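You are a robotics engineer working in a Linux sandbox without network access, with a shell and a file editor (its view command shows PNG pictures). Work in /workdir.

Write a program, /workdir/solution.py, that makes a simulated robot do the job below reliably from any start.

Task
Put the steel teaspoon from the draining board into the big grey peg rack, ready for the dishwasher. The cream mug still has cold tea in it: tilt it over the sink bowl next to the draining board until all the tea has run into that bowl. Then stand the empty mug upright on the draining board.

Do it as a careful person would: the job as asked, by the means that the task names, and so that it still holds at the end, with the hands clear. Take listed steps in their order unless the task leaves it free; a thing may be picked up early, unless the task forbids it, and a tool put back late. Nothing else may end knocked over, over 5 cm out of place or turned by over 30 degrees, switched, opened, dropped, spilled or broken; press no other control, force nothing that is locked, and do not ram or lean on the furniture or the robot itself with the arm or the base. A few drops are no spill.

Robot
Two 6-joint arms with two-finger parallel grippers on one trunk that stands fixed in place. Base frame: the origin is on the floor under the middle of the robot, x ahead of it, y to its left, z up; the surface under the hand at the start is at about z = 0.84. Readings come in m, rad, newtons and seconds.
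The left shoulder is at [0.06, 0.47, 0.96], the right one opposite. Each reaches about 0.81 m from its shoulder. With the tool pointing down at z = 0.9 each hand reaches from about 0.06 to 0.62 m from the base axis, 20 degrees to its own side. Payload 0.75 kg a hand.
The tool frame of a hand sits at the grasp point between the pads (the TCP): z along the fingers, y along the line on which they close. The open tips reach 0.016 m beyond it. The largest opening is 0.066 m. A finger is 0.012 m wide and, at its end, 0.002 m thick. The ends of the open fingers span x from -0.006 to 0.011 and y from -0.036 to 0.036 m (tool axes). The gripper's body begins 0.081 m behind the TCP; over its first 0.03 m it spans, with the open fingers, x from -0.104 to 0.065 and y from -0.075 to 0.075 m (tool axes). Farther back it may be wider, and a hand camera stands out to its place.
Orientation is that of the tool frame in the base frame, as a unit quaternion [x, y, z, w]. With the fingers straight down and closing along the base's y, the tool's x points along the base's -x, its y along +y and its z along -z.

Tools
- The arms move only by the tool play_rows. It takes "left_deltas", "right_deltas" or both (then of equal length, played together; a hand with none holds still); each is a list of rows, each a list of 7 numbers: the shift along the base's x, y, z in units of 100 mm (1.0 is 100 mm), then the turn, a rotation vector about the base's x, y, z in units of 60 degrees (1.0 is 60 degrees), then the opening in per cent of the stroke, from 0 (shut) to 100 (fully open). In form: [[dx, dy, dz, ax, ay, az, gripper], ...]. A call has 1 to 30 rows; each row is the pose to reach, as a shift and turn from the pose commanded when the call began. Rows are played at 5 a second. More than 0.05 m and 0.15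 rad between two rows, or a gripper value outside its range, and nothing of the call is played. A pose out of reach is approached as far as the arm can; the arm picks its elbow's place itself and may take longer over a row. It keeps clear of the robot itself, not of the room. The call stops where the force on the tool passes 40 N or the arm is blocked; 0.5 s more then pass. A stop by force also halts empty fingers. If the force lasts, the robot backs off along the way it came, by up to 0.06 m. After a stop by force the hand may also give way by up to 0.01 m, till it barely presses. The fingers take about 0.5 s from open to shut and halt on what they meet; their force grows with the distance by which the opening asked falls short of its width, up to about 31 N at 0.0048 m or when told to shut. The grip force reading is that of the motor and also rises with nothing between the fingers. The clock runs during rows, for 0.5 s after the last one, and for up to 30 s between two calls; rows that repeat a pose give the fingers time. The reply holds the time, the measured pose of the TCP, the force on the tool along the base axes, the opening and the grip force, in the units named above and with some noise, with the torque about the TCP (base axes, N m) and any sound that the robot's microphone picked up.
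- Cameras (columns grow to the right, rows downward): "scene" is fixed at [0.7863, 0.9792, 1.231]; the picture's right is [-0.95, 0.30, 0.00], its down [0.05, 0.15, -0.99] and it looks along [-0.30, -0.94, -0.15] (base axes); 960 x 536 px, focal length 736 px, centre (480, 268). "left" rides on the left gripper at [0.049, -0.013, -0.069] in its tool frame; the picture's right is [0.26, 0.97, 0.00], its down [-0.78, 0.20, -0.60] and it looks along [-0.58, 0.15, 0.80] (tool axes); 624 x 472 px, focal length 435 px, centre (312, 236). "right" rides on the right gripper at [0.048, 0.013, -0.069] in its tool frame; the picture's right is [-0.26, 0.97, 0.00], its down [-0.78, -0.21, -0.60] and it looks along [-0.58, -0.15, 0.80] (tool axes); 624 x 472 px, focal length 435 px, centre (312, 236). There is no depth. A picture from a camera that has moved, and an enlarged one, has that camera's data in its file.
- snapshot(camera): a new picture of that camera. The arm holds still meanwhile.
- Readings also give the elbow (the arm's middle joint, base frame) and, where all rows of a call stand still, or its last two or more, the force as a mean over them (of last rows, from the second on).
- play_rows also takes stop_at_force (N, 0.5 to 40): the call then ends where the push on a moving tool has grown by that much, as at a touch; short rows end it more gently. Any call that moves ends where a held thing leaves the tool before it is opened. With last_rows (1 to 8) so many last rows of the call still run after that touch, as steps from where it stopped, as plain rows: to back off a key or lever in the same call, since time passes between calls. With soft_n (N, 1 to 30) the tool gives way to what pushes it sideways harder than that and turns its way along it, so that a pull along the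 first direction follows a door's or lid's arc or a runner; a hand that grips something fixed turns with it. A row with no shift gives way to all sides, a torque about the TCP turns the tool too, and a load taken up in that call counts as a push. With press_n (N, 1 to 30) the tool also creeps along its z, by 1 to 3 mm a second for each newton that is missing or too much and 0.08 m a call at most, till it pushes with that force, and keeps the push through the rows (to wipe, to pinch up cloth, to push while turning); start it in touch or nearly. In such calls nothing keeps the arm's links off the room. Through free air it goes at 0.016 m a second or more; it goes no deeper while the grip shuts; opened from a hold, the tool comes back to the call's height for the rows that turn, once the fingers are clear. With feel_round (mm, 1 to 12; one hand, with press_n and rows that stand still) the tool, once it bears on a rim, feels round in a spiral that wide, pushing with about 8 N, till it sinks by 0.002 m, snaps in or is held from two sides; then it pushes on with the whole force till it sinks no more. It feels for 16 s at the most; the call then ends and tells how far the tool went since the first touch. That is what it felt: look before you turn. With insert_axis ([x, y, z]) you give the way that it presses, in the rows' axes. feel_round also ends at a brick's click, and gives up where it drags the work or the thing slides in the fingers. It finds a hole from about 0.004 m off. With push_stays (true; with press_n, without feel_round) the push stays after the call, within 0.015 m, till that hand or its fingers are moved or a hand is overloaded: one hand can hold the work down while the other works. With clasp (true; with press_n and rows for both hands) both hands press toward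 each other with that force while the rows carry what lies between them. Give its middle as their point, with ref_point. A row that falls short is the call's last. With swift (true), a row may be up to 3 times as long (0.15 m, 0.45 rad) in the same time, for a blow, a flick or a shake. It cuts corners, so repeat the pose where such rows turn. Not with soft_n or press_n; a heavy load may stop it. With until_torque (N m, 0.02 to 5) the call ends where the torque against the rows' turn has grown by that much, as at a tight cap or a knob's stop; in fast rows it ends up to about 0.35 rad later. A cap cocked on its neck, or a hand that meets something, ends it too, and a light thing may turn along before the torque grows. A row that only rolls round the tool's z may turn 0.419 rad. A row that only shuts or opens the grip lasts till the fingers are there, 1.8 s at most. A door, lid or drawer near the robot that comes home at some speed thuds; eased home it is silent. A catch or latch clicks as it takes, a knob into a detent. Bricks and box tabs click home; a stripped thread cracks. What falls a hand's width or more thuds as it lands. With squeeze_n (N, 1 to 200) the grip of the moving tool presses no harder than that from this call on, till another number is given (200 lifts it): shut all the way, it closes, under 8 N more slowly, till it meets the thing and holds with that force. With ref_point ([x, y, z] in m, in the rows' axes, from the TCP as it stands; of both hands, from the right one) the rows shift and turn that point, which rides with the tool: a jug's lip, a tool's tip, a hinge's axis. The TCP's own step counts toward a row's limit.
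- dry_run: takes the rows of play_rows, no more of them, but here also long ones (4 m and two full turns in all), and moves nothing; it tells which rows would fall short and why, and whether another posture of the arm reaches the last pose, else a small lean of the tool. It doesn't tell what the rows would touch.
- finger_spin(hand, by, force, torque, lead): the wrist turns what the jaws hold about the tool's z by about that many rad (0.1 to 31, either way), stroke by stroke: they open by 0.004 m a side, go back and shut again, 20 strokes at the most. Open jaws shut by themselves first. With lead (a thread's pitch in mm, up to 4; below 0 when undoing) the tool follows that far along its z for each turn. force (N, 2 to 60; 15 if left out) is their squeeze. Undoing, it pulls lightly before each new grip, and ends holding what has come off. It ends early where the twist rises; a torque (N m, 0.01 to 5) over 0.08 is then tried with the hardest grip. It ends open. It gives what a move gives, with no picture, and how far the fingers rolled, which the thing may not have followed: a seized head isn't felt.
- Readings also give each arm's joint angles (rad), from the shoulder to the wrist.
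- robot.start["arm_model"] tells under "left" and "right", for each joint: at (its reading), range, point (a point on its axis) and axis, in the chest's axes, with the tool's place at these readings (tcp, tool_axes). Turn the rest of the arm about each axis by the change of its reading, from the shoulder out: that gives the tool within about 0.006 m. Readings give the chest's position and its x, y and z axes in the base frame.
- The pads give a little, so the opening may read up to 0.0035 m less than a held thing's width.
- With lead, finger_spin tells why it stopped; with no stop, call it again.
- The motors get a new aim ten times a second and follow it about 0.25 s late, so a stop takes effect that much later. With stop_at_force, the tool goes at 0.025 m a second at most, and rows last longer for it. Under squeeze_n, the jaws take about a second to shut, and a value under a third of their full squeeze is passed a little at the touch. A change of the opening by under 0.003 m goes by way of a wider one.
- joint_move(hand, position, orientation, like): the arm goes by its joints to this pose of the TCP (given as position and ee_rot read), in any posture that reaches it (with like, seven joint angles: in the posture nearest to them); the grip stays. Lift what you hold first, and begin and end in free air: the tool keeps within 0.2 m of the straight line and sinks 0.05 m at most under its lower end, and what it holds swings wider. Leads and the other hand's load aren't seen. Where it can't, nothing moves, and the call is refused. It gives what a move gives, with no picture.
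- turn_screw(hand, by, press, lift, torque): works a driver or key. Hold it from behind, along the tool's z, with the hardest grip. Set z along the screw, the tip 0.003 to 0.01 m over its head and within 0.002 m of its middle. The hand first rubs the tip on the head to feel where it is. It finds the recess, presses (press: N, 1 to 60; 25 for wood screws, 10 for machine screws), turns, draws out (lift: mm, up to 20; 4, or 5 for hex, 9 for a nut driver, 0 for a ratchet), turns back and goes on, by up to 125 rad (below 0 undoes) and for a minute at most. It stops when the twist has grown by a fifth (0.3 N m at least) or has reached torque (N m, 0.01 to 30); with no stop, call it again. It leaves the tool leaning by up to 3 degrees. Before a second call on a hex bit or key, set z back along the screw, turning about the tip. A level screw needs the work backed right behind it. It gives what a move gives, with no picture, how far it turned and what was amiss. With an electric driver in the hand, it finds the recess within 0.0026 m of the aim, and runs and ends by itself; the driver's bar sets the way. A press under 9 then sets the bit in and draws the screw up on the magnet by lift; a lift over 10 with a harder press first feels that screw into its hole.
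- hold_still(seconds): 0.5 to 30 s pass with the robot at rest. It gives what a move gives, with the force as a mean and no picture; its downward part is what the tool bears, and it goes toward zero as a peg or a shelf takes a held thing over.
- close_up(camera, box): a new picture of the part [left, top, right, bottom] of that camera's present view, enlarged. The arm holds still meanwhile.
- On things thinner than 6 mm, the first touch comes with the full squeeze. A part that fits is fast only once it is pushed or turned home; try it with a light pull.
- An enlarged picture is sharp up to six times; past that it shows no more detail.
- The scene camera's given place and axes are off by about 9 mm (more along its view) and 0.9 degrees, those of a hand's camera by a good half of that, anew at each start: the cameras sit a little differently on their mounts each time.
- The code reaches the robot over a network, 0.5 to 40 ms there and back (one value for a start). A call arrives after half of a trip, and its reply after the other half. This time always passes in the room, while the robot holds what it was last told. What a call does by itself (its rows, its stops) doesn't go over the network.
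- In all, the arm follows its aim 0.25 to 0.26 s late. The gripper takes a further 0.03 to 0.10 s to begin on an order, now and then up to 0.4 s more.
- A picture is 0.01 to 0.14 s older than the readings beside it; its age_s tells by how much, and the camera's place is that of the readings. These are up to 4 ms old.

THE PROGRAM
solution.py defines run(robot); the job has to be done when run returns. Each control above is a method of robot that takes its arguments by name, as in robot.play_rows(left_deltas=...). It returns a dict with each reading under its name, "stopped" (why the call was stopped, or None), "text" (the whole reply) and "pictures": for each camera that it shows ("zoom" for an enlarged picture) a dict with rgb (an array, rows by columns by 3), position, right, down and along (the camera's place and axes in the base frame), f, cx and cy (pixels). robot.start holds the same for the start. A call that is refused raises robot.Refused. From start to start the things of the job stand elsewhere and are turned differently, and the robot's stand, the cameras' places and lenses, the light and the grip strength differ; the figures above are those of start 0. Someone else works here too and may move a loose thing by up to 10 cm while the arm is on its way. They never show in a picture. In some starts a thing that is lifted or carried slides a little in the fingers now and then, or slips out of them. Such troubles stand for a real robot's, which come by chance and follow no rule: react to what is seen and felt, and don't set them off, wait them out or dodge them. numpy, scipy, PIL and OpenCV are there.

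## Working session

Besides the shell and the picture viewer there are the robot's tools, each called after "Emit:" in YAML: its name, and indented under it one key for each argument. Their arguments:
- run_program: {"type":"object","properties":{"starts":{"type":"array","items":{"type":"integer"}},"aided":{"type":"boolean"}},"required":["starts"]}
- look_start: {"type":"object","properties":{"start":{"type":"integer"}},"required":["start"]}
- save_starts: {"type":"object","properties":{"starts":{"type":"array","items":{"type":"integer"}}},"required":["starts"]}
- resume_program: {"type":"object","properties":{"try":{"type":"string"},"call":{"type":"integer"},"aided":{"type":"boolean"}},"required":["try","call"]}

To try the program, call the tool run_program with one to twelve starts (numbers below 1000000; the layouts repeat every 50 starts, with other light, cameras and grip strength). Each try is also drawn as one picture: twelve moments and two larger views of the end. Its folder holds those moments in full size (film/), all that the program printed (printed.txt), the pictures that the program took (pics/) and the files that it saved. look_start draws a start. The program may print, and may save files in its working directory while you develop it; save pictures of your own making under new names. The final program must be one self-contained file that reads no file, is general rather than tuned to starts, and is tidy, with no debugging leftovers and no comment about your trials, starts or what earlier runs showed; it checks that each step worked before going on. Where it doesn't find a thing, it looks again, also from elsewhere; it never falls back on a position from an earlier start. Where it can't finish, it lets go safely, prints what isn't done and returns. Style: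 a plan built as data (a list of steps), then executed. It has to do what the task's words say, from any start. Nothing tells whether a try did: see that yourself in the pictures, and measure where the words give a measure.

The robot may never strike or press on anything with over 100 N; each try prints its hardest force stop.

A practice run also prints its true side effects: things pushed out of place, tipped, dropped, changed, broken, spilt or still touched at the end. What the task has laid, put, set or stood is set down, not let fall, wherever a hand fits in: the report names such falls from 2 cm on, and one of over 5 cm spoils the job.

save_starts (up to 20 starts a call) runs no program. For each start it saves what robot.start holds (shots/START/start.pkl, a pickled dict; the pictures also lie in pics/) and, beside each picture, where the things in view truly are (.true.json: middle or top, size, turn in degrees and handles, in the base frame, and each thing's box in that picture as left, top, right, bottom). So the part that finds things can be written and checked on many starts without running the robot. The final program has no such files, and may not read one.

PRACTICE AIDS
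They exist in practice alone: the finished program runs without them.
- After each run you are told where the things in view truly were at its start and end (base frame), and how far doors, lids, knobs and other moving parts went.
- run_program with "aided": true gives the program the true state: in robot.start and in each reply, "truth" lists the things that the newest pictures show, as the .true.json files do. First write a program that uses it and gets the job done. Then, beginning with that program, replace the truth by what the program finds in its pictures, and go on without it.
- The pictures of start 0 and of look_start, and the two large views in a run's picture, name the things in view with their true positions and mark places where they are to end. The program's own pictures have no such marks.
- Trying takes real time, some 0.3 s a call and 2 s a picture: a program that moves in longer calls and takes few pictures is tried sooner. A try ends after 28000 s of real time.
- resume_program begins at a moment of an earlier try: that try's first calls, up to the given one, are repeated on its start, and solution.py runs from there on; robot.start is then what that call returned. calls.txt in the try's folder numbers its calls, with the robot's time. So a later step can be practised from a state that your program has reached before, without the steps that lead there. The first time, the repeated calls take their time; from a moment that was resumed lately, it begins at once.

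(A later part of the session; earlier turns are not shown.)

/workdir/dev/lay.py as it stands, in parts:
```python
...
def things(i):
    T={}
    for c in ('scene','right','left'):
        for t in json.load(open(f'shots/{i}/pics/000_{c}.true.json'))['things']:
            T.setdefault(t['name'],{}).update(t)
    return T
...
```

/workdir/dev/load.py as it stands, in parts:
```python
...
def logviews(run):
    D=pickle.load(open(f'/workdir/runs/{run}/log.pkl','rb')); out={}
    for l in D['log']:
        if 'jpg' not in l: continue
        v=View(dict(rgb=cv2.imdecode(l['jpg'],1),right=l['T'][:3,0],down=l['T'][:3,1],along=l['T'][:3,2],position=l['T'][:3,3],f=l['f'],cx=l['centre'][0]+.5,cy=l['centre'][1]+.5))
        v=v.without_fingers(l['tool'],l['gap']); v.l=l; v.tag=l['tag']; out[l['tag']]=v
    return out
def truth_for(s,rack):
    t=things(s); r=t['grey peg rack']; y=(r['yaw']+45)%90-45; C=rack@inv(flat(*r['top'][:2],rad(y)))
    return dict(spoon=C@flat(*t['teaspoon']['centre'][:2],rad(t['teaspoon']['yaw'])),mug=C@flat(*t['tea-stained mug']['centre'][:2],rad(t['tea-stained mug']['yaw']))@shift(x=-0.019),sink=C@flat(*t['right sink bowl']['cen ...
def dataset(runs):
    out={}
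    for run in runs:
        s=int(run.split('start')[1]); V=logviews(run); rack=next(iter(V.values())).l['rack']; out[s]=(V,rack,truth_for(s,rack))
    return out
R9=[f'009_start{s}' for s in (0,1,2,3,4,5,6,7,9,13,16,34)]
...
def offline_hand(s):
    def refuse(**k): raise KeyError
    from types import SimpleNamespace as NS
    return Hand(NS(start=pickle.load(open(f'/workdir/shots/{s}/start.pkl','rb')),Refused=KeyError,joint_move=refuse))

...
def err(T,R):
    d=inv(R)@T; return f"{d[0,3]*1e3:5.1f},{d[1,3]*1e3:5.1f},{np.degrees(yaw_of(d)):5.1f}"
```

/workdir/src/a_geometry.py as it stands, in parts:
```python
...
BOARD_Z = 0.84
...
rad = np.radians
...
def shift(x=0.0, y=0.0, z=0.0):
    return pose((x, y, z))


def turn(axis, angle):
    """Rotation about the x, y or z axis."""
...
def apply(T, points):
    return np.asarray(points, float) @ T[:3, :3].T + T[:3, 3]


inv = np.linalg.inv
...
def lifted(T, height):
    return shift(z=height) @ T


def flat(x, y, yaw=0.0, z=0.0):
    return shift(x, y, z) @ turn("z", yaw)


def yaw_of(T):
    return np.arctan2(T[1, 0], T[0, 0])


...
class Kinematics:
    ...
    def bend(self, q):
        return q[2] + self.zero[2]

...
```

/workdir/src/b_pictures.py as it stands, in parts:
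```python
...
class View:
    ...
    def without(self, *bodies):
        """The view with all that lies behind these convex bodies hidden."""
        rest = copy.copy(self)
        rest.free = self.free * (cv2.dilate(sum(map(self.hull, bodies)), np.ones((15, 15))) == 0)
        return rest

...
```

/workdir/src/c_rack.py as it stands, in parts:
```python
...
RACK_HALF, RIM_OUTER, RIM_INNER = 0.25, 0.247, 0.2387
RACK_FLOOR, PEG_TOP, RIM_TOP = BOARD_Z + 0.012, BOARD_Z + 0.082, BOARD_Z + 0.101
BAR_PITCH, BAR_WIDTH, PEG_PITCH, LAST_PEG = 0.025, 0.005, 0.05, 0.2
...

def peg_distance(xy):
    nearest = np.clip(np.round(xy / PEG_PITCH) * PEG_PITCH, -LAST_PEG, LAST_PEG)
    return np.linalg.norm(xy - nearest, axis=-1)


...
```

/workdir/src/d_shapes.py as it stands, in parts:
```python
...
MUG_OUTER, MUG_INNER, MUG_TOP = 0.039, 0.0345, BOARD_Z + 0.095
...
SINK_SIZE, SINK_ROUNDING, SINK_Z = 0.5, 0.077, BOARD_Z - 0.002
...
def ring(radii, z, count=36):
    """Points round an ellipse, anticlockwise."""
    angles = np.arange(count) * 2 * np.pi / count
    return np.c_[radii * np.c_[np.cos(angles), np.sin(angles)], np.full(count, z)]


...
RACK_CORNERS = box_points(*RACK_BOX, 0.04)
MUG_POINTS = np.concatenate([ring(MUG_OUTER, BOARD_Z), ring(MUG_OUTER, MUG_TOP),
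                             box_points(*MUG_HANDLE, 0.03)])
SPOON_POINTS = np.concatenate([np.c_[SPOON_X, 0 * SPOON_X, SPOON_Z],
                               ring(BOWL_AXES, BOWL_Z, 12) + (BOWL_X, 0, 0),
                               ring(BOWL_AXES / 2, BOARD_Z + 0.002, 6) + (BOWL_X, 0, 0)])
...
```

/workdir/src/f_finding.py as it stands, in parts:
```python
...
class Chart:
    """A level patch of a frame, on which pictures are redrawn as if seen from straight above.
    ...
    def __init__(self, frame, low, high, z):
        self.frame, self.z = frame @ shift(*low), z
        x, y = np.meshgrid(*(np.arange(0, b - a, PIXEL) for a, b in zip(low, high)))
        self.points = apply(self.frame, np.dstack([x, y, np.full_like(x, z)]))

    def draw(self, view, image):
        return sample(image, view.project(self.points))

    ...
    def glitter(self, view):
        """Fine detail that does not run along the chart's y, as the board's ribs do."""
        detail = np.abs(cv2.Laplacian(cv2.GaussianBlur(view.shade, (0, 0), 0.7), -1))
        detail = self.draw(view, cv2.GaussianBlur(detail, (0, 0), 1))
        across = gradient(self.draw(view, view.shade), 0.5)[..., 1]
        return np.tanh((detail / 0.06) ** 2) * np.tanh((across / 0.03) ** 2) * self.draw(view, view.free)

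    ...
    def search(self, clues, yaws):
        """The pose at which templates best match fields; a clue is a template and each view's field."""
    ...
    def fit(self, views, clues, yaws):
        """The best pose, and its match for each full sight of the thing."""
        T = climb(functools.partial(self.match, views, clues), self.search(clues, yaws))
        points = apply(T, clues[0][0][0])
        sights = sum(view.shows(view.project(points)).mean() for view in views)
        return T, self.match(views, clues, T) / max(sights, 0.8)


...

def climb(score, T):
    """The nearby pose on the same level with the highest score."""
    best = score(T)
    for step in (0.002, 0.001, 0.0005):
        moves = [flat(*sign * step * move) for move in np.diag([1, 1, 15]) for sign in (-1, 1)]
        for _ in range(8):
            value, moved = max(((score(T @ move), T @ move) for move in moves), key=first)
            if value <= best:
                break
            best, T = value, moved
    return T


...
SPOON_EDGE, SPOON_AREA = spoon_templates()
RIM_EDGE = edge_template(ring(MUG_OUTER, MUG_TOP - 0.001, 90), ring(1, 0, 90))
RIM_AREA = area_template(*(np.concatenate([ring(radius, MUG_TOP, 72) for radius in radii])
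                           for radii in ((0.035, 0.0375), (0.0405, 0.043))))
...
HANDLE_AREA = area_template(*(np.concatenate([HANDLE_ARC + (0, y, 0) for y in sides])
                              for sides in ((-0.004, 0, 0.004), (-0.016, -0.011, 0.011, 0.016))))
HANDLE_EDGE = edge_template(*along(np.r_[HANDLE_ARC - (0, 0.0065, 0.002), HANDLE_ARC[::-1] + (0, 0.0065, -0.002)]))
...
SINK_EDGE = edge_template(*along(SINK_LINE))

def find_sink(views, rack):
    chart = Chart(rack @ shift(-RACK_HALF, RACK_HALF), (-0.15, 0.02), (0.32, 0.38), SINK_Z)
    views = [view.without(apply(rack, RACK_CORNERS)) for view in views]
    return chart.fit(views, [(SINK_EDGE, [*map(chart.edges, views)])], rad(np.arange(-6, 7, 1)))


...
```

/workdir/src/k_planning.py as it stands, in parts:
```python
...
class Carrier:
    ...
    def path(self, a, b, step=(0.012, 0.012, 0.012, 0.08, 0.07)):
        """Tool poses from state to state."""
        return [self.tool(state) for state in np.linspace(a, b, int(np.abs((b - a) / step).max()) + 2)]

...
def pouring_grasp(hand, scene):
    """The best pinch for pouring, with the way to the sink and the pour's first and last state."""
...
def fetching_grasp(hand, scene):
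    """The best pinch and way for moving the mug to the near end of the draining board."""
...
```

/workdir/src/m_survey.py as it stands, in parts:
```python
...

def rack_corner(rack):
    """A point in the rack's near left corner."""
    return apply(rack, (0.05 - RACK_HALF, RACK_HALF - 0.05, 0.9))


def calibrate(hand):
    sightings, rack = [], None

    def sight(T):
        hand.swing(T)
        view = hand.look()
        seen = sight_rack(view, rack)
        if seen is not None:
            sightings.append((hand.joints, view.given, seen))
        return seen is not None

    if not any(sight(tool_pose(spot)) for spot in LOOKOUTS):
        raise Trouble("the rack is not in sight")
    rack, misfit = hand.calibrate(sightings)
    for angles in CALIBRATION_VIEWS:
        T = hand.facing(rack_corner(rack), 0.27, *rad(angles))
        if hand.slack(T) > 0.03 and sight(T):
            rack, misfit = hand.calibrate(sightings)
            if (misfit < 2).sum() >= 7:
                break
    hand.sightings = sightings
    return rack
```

View /workdir/dev/m1.png

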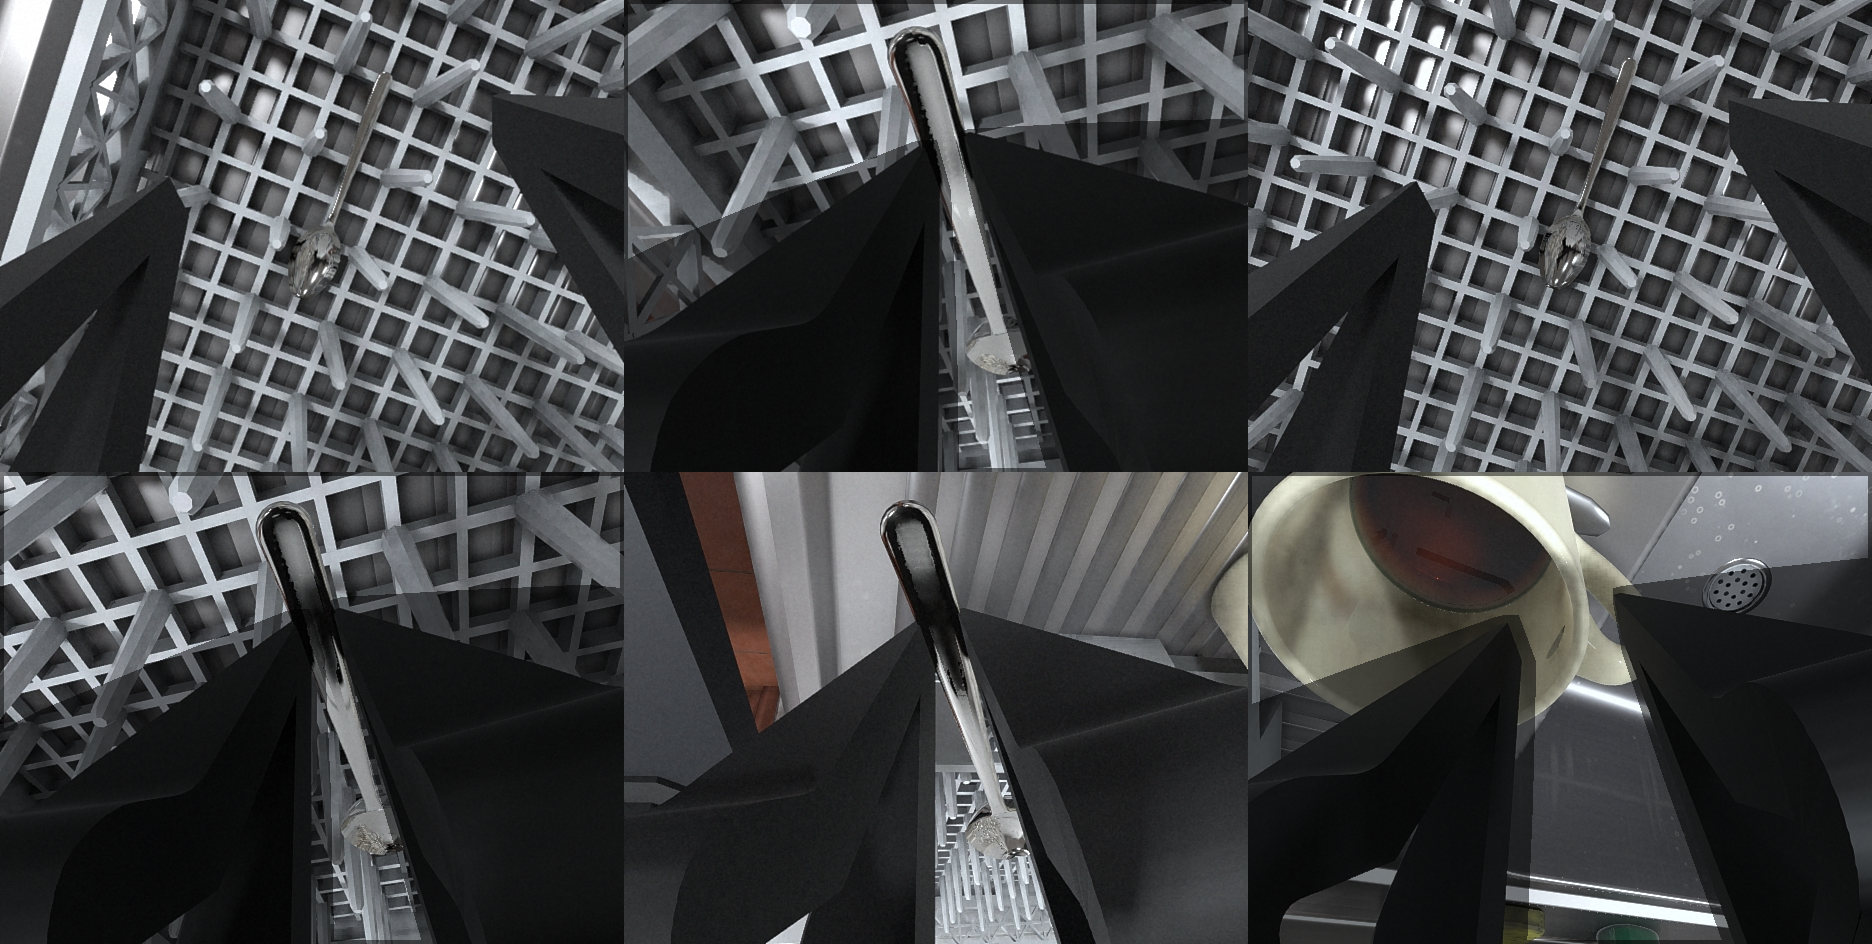

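```bash
cd /workdir; grep -n "look_at" dev/e3.py dev/e4.py | cut -c1-260; cat > dev/t34.py <<'E'
exec(open('dev/load.py').read())
POUR_START=rad(56)
for s in range(int(sys.argv[1]),40,2):
    h=offline_hand(s); h.offsets=rad([0,0,0,*np.random.RandomState(s).randn(3)*2.5])
    r=things(s)['grey peg rack']; rack=flat(*r['top'][:2],rad((r['yaw']+45)%90-45)); t=truth_for(s,rack); sc=NS(rack=rack,spoon=t['spoon'],mug=t['mug'],sink=t['sink']@shift(-0.256,-0.26))
    mb=lambda P: min(map(h.bend,P)); print(s,end=' ')
    try:
        c,w,a,b=pouring_grasp(h,sc); print(f"direct {c.pinch.lean} b {h.bend(w[0]):.2f} w {mb(w):.2f} p {mb(c.path(a,b)):.2f} in {apply(inv(sc.sink),a[:3])[0]:.3f}",end=' ')
    except Trouble as e: print('no direct',end=' ')
    c,w=fetching_grasp(h,sc); print(f'| fetch {c.pinch.lean} b {mb(w):.2f}')
E
python3 dev/t34.py 1 > /tmp/o1 & python3 dev/t34.py 0 > /tmp/o0; wait; sort -n /tmp/o0 /tmp/o1 | paste - -
```

```text
0 direct 25 b 0.74 w 0.74 p 0.88 in 0.090 | fetch 30 b 0.87	1 direct 25 b 0.57 w 0.57 p 0.86 in 0.090 | fetch 35 b 0.86
2 direct 25 b 0.96 w 0.88 p 0.89 in 0.110 | fetch 20 b 0.90	3 no direct | fetch 50 b 0.83
4 no direct | fetch 60 b 0.72	5 direct 10 b 0.99 w 0.94 p 0.94 in 0.090 | fetch 10 b 1.17
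6 direct 25 b 0.90 w 0.90 p 0.96 in 0.110 | fetch 25 b 0.90	7 no direct | fetch 40 b 0.82
8 direct 25 b 0.94 w 0.92 p 1.01 in 0.090 | fetch 20 b 0.94	9 direct 25 b 0.89 w 0.86 p 0.86 in 0.090 | fetch 25 b 0.93
10 direct 25 b 0.53 w 0.53 p 0.89 in 0.090 | fetch 35 b 0.83	11 direct 25 b 0.89 w 0.86 p 0.88 in 0.090 | fetch 25 b 0.93
12 direct 10 b 0.95 w 0.92 p 1.03 in 0.110 | fetch 10 b 0.98	13 direct 5 b 1.05 w 0.92 p 0.96 in 0.110 | fetch 10 b 1.21
14 no direct | fetch 40 b 0.78	15 direct 25 b 0.81 w 0.81 p 0.86 in 0.090 | fetch 25 b 0.83
16 no direct | fetch 45 b 0.80	17 direct 25 b 0.96 w 0.90 p 0.96 in 0.110 | fetch 15 b 0.91
18 direct 25 b 0.66 w 0.66 p 0.96 in 0.110 | fetch 35 b 0.92	19 direct 25 b 0.81 w 0.81 p 0.84 in 0.110 | fetch 25 b 0.89
20 direct 25 b 1.00 w 0.91 p 0.96 in 0.110 | fetch 10 b 0.87	21 direct 25 b 0.65 w 0.65 p 0.86 in 0.090 | fetch 35 b 0.90
22 no direct | fetch 45 b 0.79	23 direct 20 b 1.07 w 0.85 p 0.85 in 0.075 | fetch 10 b 0.94
24 direct 25 b 0.71 w 0.71 p 0.85 in 0.060 | fetch 35 b 0.78	25 direct 25 b 0.95 w 0.87 p 0.84 in 0.075 | fetch 20 b 0.91
26 direct 25 b 0.99 w 0.85 p 0.86 in 0.090 | fetch 20 b 0.96	27 direct 25 b 0.83 w 0.81 p 0.88 in 0.090 | fetch 25 b 0.83
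28 direct 20 b 0.94 w 0.88 p 0.88 in 0.110 | fetch 15 b 0.92	29 no direct | fetch 50 b 0.79
30 direct 25 b 0.65 w 0.65 p 0.86 in 0.060 | fetch 35 b 0.92	31 direct 25 b 0.73 w 0.73 p 0.96 in 0.110 | fetch 30 b 0.89
32 direct 20 b 0.89 w 0.89 p 0.94 in 0.090 | fetch 20 b 0.94	33 direct 5 b 0.90 w 0.85 p 0.88 in 0.090 | fetch 10 b 1.00
34 direct 25 b 1.10 w 0.87 p 0.88 in 0.090 | fetch 10 b 0.91	35 no direct | fetch 55 b 0.82
36 direct 25 b 1.00 w 0.87 p 0.88 in 0.090 | fetch 20 b 0.93	37 direct 15 b 0.94 w 0.87 p 0.87 in 0.110 | fetch 10 b 0.92
38 direct 25 b 0.93 w 0.88 p 0.88 in 0.090 | fetch 15 b 0.76	39 direct 10 b 0.96 w 0.92 p 0.94 in 0.090 | fetch 10 b 1.06
```

```bash
cd /workdir; grep -n "slope\|S1\|M1" dev/e2.py dev/e3.py dev/e4.py | cut -c1-250 | head; python3 - <<'E'
p='/workdir/src/f_finding.py'; s=open(p).read()
s=s.replace('''        T = climb(functools.partial(self.match, views, clues), self.search(clues, yaws))''','''        T = climb(functools.partial(self.match, views, clues), self.search(clues, yaws), len(yaws) > 1)''')
s=s.replace('''def climb(score, T):''','''def climb(score, T, turning):''')
s=s.replace('''for move in np.diag([1, 1, 15]) for sign''','''for move in np.diag([1, 1, 15])[:2 + turning] for sign''')
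s=s.replace('''    chart = Chart(rack @ shift(-RACK_HALF, RACK_HALF), (-0.15, 0.02), (0.32, 0.38), SINK_Z)''','''    chart = Chart(flat(*rack_corner(rack)[:2]), (-0.2, 0.06), (0.27, 0.43), SINK_Z)''')
s=s.replace("rad(np.arange(-6, 7, 1)))","[0])")
open(p,'w').write(s)
E
cat > dev/t35.py <<'E'
exec(open('dev/load.py').read())
D=dataset(R9)
for s,(V,rack,t) in D.items():
    F=t['sink']@shift(-0.256,-0.26); print(s,f'{np.degrees(yaw_of(F)):.1f}',end=' '); t0=time.time()
    for tags in (['B','C'],['A'],['B'],['C'],['M1','M2']):
        T,q=find_sink([V[k] for k in tags],rack); print(''.join(tags),err(T,F),f'{q:.2f}',end=' | ')
    print(f'{time.time()-t0:.1f}')
E
python3 dev/t35.py
```

```text
0 -0.4 BC   4.8,  0.1,  0.4 0.85 | A 225.3, -2.1,  0.4 0.36 | B   5.3,  0.6,  0.4 0.72 | C   4.8, -0.4,  0.4 0.83 | M1M2  10.8, -1.9,  0.4 0.75 | 0.2
1 -0.7 BC   4.2, -0.2,  0.7 0.80 | A   1.7, -1.2,  0.7 0.54 | B   4.7, -0.6,  0.7 0.69 | C  -0.3, -0.2,  0.7 0.80 | M1M2   4.2, -1.2,  0.7 0.83 | 0.2
2 -0.7 BC   1.7, -0.7,  0.7 0.87 | A   4.2, -1.1,  0.7 0.52 | B  -0.3,  0.3,  0.7 0.80 | C   6.7, -0.6,  0.7 0.87 | M1M2 185.3,-132.0,  0.7 0.37 | 0.2
3 -0.2 BC   4.8, -0.3,  0.2 0.83 | A 226.8, -0.5,  0.2 0.39 | B  -1.7, -0.8,  0.2 0.83 | C   5.3, -0.3,  0.2 0.87 | M1M2  97.8, -1.9,  0.2 0.49 | 0.2
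4 -0.7 BC   5.6, -1.3,  0.7 0.84 | A   2.6, -1.4,  0.7 0.55 | B   6.1, -1.8,  0.7 0.84 | C   5.1, -0.8,  0.7 0.86 | M1M2 138.1, -2.2,  0.7 0.65 | 0.2
5 0.3 BC  -1.0,  1.2, -0.3 0.61 | A 127.0,  0.6, -0.3 0.36 | B  -3.0,  1.2, -0.3 0.55 | C  -1.0,  2.2, -0.3 0.60 | M1M2   0.0,  0.2, -0.3 0.48 | 0.2
6 0.2 BC   5.7,  2.3, -0.2 0.75 | A 227.2,  0.4, -0.2 0.43 | B  -0.3,  2.3, -0.2 0.78 | C   5.7, -0.7, -0.2 0.77 | M1M2  51.7, -0.9, -0.2 0.60 | 0.2
7 -0.3 BC   5.0, -0.4,  0.3 0.85 | A   2.0, -0.4,  0.3 0.71 | B  -0.5, -0.4,  0.3 0.59 | C   5.5, -2.4,  0.3 0.90 | M1M2   3.5, -0.4,  0.3 0.83 | 0.2
9 -1.3 BC   4.2, -0.7,  1.3 0.65 | A 221.4, 39.5,  1.3 0.33 | B   3.2, -1.3,  1.3 0.81 | C   4.7, -0.7,  1.3 0.54 | M1M2   8.7, -1.1,  1.3 0.60 | 0.2
13 -0.5 BC   5.2, -0.5,  0.5 0.83 | A 169.2,  0.0,  0.5 0.35 | B   5.7, -1.5,  0.5 0.84 | C   5.2, -0.5,  0.5 0.84 | M1M2 125.5,-135.9,  0.5 0.40 | 0.2
16 -1.0 BC   5.5, -2.4,  1.0 0.75 | A 144.0, -1.9,  1.0 0.42 | B   5.5, -2.4,  1.0 0.54 | C   5.5, -1.4,  1.0 0.87 | M1M2   6.5, -1.4,  1.0 0.83 | 0.2
34 -0.9 BC   4.8, -0.0,  0.9 0.73 | A 222.4, -2.0,  0.9 0.41 | B   4.8, -0.0,  0.9 0.71 | C   5.4, -2.0,  0.9 0.72 | M1M2   4.9, -3.0,  0.9 0.68 | 0.2
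```

```bash
cd /workdir; python3 - <<'E'
p='/workdir/src/f_finding.py'; s=open(p).read()
i=s.index("def find_sink")
s=s[:i]+'''# Each finder gives a pose and its trust in it, 1 or more where that will do.

def find_sink(views, scene):
    chart = Chart(flat(*rack_corner(scene.rack)[:2]), (-0.2, 0.06), (0.27, 0.43), SINK_Z)
    T, match = chart.fit(views, [(SINK_EDGE, [chart.edges(view) for view in views])], [0])
    return T, match / 0.5


def find_mug(views, scene):
    chart = Chart(scene.sink, (-0.08, -0.22), (0.4, 0.08), MUG_TOP)
    cream, edges = [chart.cream(view) for view in views], [0.5 * chart.edges(view) for view in views]
    T, match = chart.fit(views, [(RIM_AREA, cream), (RIM_EDGE, edges)], [0])
    turns = [T @ turn("z", yaw) for yaw in rad(np.arange(0, 360, 2))]
    handle = [chart.match(views, [(HANDLE_AREA, cream), (HANDLE_EDGE, edges)], T) for T in turns]
    best = np.argmax(handle)
    lead = handle[best] - np.roll(handle, -best)[10:-10].max()
    return turns[best], min(match / 0.62, 0.8 + lead)


def find_spoon(views, scene):
    chart = Chart(scene.sink, (-0.06, -0.22), (0.36, 0.03), BOARD_Z + 0.007)
    clues = [(SPOON_EDGE, [0.4 * chart.edges(view) for view in views]),
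             (SPOON_AREA, [chart.glitter(view) for view in views])]
    T, match = chart.fit(views, clues, rad(np.arange(0, 360, 4)))
    return T, match / 0.45


def find_racked_spoon(views, scene):
    """The spoon on the rack's floor, where it shows dark on the bright bars."""
    chart = Chart(lifted(scene.rack, RACK_FLOOR - BOARD_Z), (-0.225, -0.1), (0.1, 0.225), BOARD_Z)
    off_bar = (apply(inv(scene.rack), chart.points)[..., :2] + BAR_PITCH / 2) % BAR_PITCH - BAR_PITCH / 2
    bars, covered = np.abs(off_bar).min(-1) < BAR_WIDTH / 2 - 0.0005, []
    for view in views:
        shade, seen = chart.draw(view, view.shade), 1.0 * bars * chart.draw(view, view.free)
        usual = gaussian_filter(shade * seen, 20) / (gaussian_filter(seen, 20) + 1e-4)
        covered.append(np.clip((usual - shade) / 0.2 - 0.7, 0, 1) * seen / bars.mean())
    T, match = chart.fit(views, [(SPOON_AREA, covered)], rad(np.arange(0, 360, 4)))
    return T, match / 0.4
'''
s=s.replace('''        self.frame, self.z = frame @ shift(*low), z
''','''        self.frame, self.z = frame @ shift(*low), frame[2, 3] + z
''')
open(p,'w').write(s)
p='/workdir/src/m_survey.py'; s=open(p).read()
i=s.index("def rack_corner"); j=s.index("def calibrate")
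blk=s[i:j]; s=s[:i]+s[j:]; open(p,'w').write(s)
p='/workdir/src/c_rack.py'; s=open(p).read()
s=s.replace("def peg_distance",blk+"def peg_distance"); open(p,'w').write(s)
E
cat > dev/t36.py <<'E'
exec(open('dev/load.py').read())
for r in ('019_start0','019_start2'):
    v=logviews(r)['racked']; l=v.l; t=l['truth']; S=l['C']@flat(*t['centre'][:2],rad(t['yaw'])); sc=NS(rack=l['rack'])
    T,q=find_racked_spoon([v],sc); print(err(T,S),q,find_racked_spoon([v.without(apply(lifted(S,0.012),SPOON_POINTS))],sc)[1])
    off=lifted(S,0.012); print(err(flat(*l['spoon'][:2,3],yaw_of(l['spoon'])),S))
E
python3 dev/t36.py; grep -h "g0\.\|g1\." runs/01[5-9]*/printed.txt | grep -o "g[01]\.[0-9]" | sort | uniq -c
```

```text
-17.6, -1.0,  0.6 1.6690956279488607 1.1897310573786866
-143.2, -1.0, -0.0
  4.2,  2.8,  3.3 1.5474751707283922 1.4018470106315435
-138.6,  0.6, -1.0
     15 g0.0
      3 g1.0
```

```bash
cd /workdir; cat > dev/t37.py <<'E'
exec(open('dev/load.py').read())
ims=[]
for r in ('019_start0','019_start2'):
    v=logviews(r)['racked']; l=v.l; t=l['truth']; S=l['C']@flat(*t['centre'][:2],rad(t['yaw'])); scene=NS(rack=l['rack']); view=v
    chart = Chart(lifted(scene.rack, RACK_FLOOR - BOARD_Z), (-0.225, -0.1), (0.1, 0.225), BOARD_Z)
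    off_bar = (apply(inv(scene.rack), chart.points)[..., :2] + BAR_PITCH / 2) % BAR_PITCH - BAR_PITCH / 2
    bars = np.abs(off_bar).min(-1) < BAR_WIDTH / 2 - 0.0005
    shade, seen = chart.draw(view, view.shade), 1.0 * bars * chart.draw(view, view.free)
    usual = gaussian_filter(shade * seen, 20) / (gaussian_filter(seen, 20) + 1e-4)
    f=np.clip((usual - shade) / 0.2 - 0.7, 0, 1) * seen
    ims.append(np.hstack([chart.draw(v,v.grey),255*f+40*seen*(1-f)])[::-1])
cv2.imwrite('dev/m1.png',cv2.resize(np.vstack(ims).astype(np.uint8),None,fx=1.6,fy=1.6))
E
python3 dev/t37.py
```

```text
(no output)
```

View /workdir/dev/m1.png

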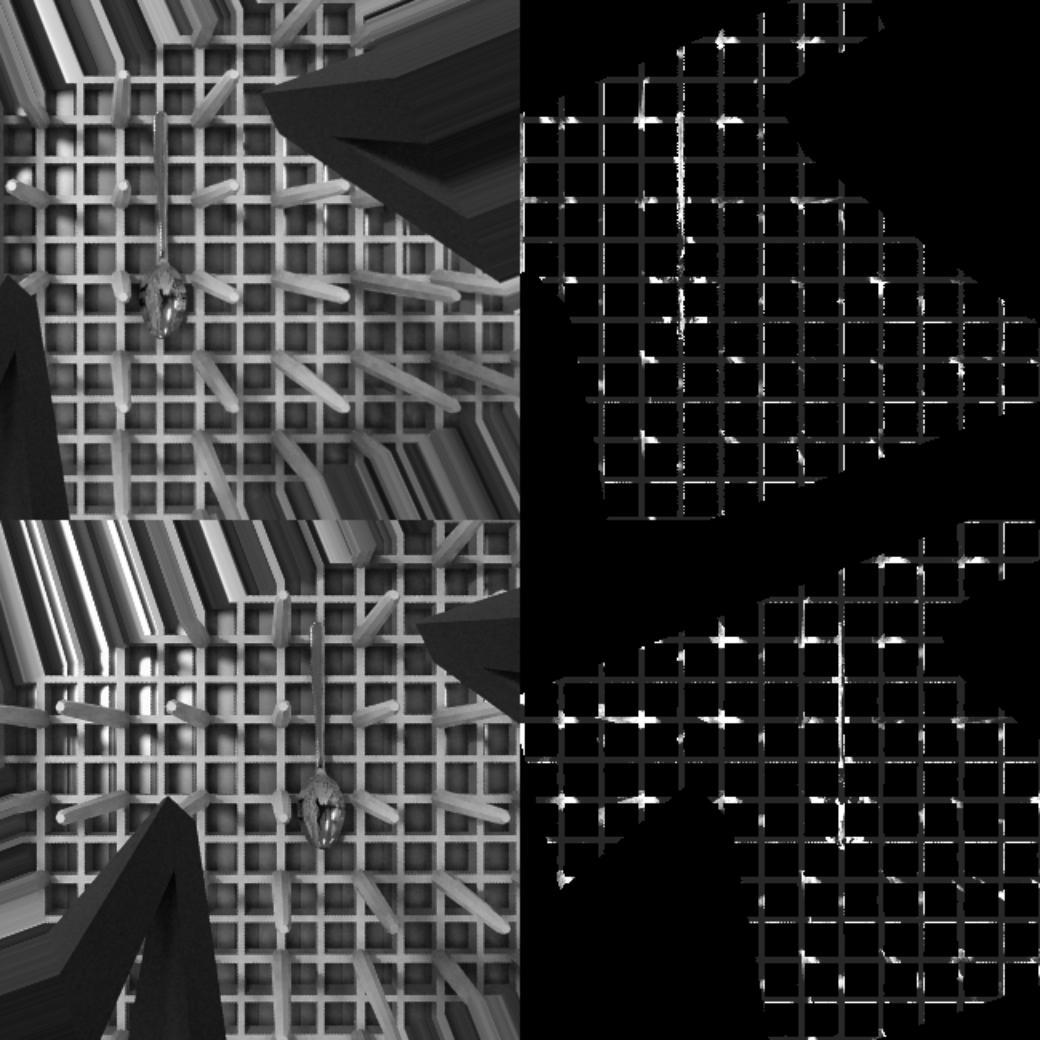

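```bash
cd /workdir; python3 - <<'E'
p='/workdir/src/f_finding.py'; s=open(p).read()
s=s.replace('''    bars, covered = np.abs(off_bar).min(-1) < BAR_WIDTH / 2 - 0.0005, []
    for view in views:
''','''    bars, covered = np.abs(off_bar).min(-1) < 0.0013, []
    views = [view.without(*apply(scene.rack, PEGS)) for view in views]
    for view in views:
''')
open(p,'w').write(s)
p='/workdir/src/d_shapes.py'; s=open(p).read()
s=s.replace('''MUG_POINTS = np''','''PEGS = np.array([np.r_[ring(0.003, RACK_FLOOR, 4), ring(0.003, PEG_TOP, 4)] + PEG_PITCH * np.array([x, y, 0])
                 for x in range(-4, 5) for y in range(-4, 5)])
MUG_POINTS = np''')
open(p,'w').write(s)
E
cat >> dev/t36.py <<'E'
for r in ('019_start0','019_start2'):
    v=logviews(r)['racked']; l=v.l; sc=NS(rack=l['rack'])
    print(find_racked_spoon([v],NS(rack=sc.rack@shift(0.001,0.001)))[1])
E
python3 dev/t36.py
```

```text
-17.0,  0.5, -2.4 2.1956051418856513 1.169164857598848
-143.2, -1.0, -0.0
  0.6,  3.0, -2.1 2.252784383719001 0.7453144372682668
-138.6,  0.6, -1.0
1.877537963563111
2.015770417851351
```

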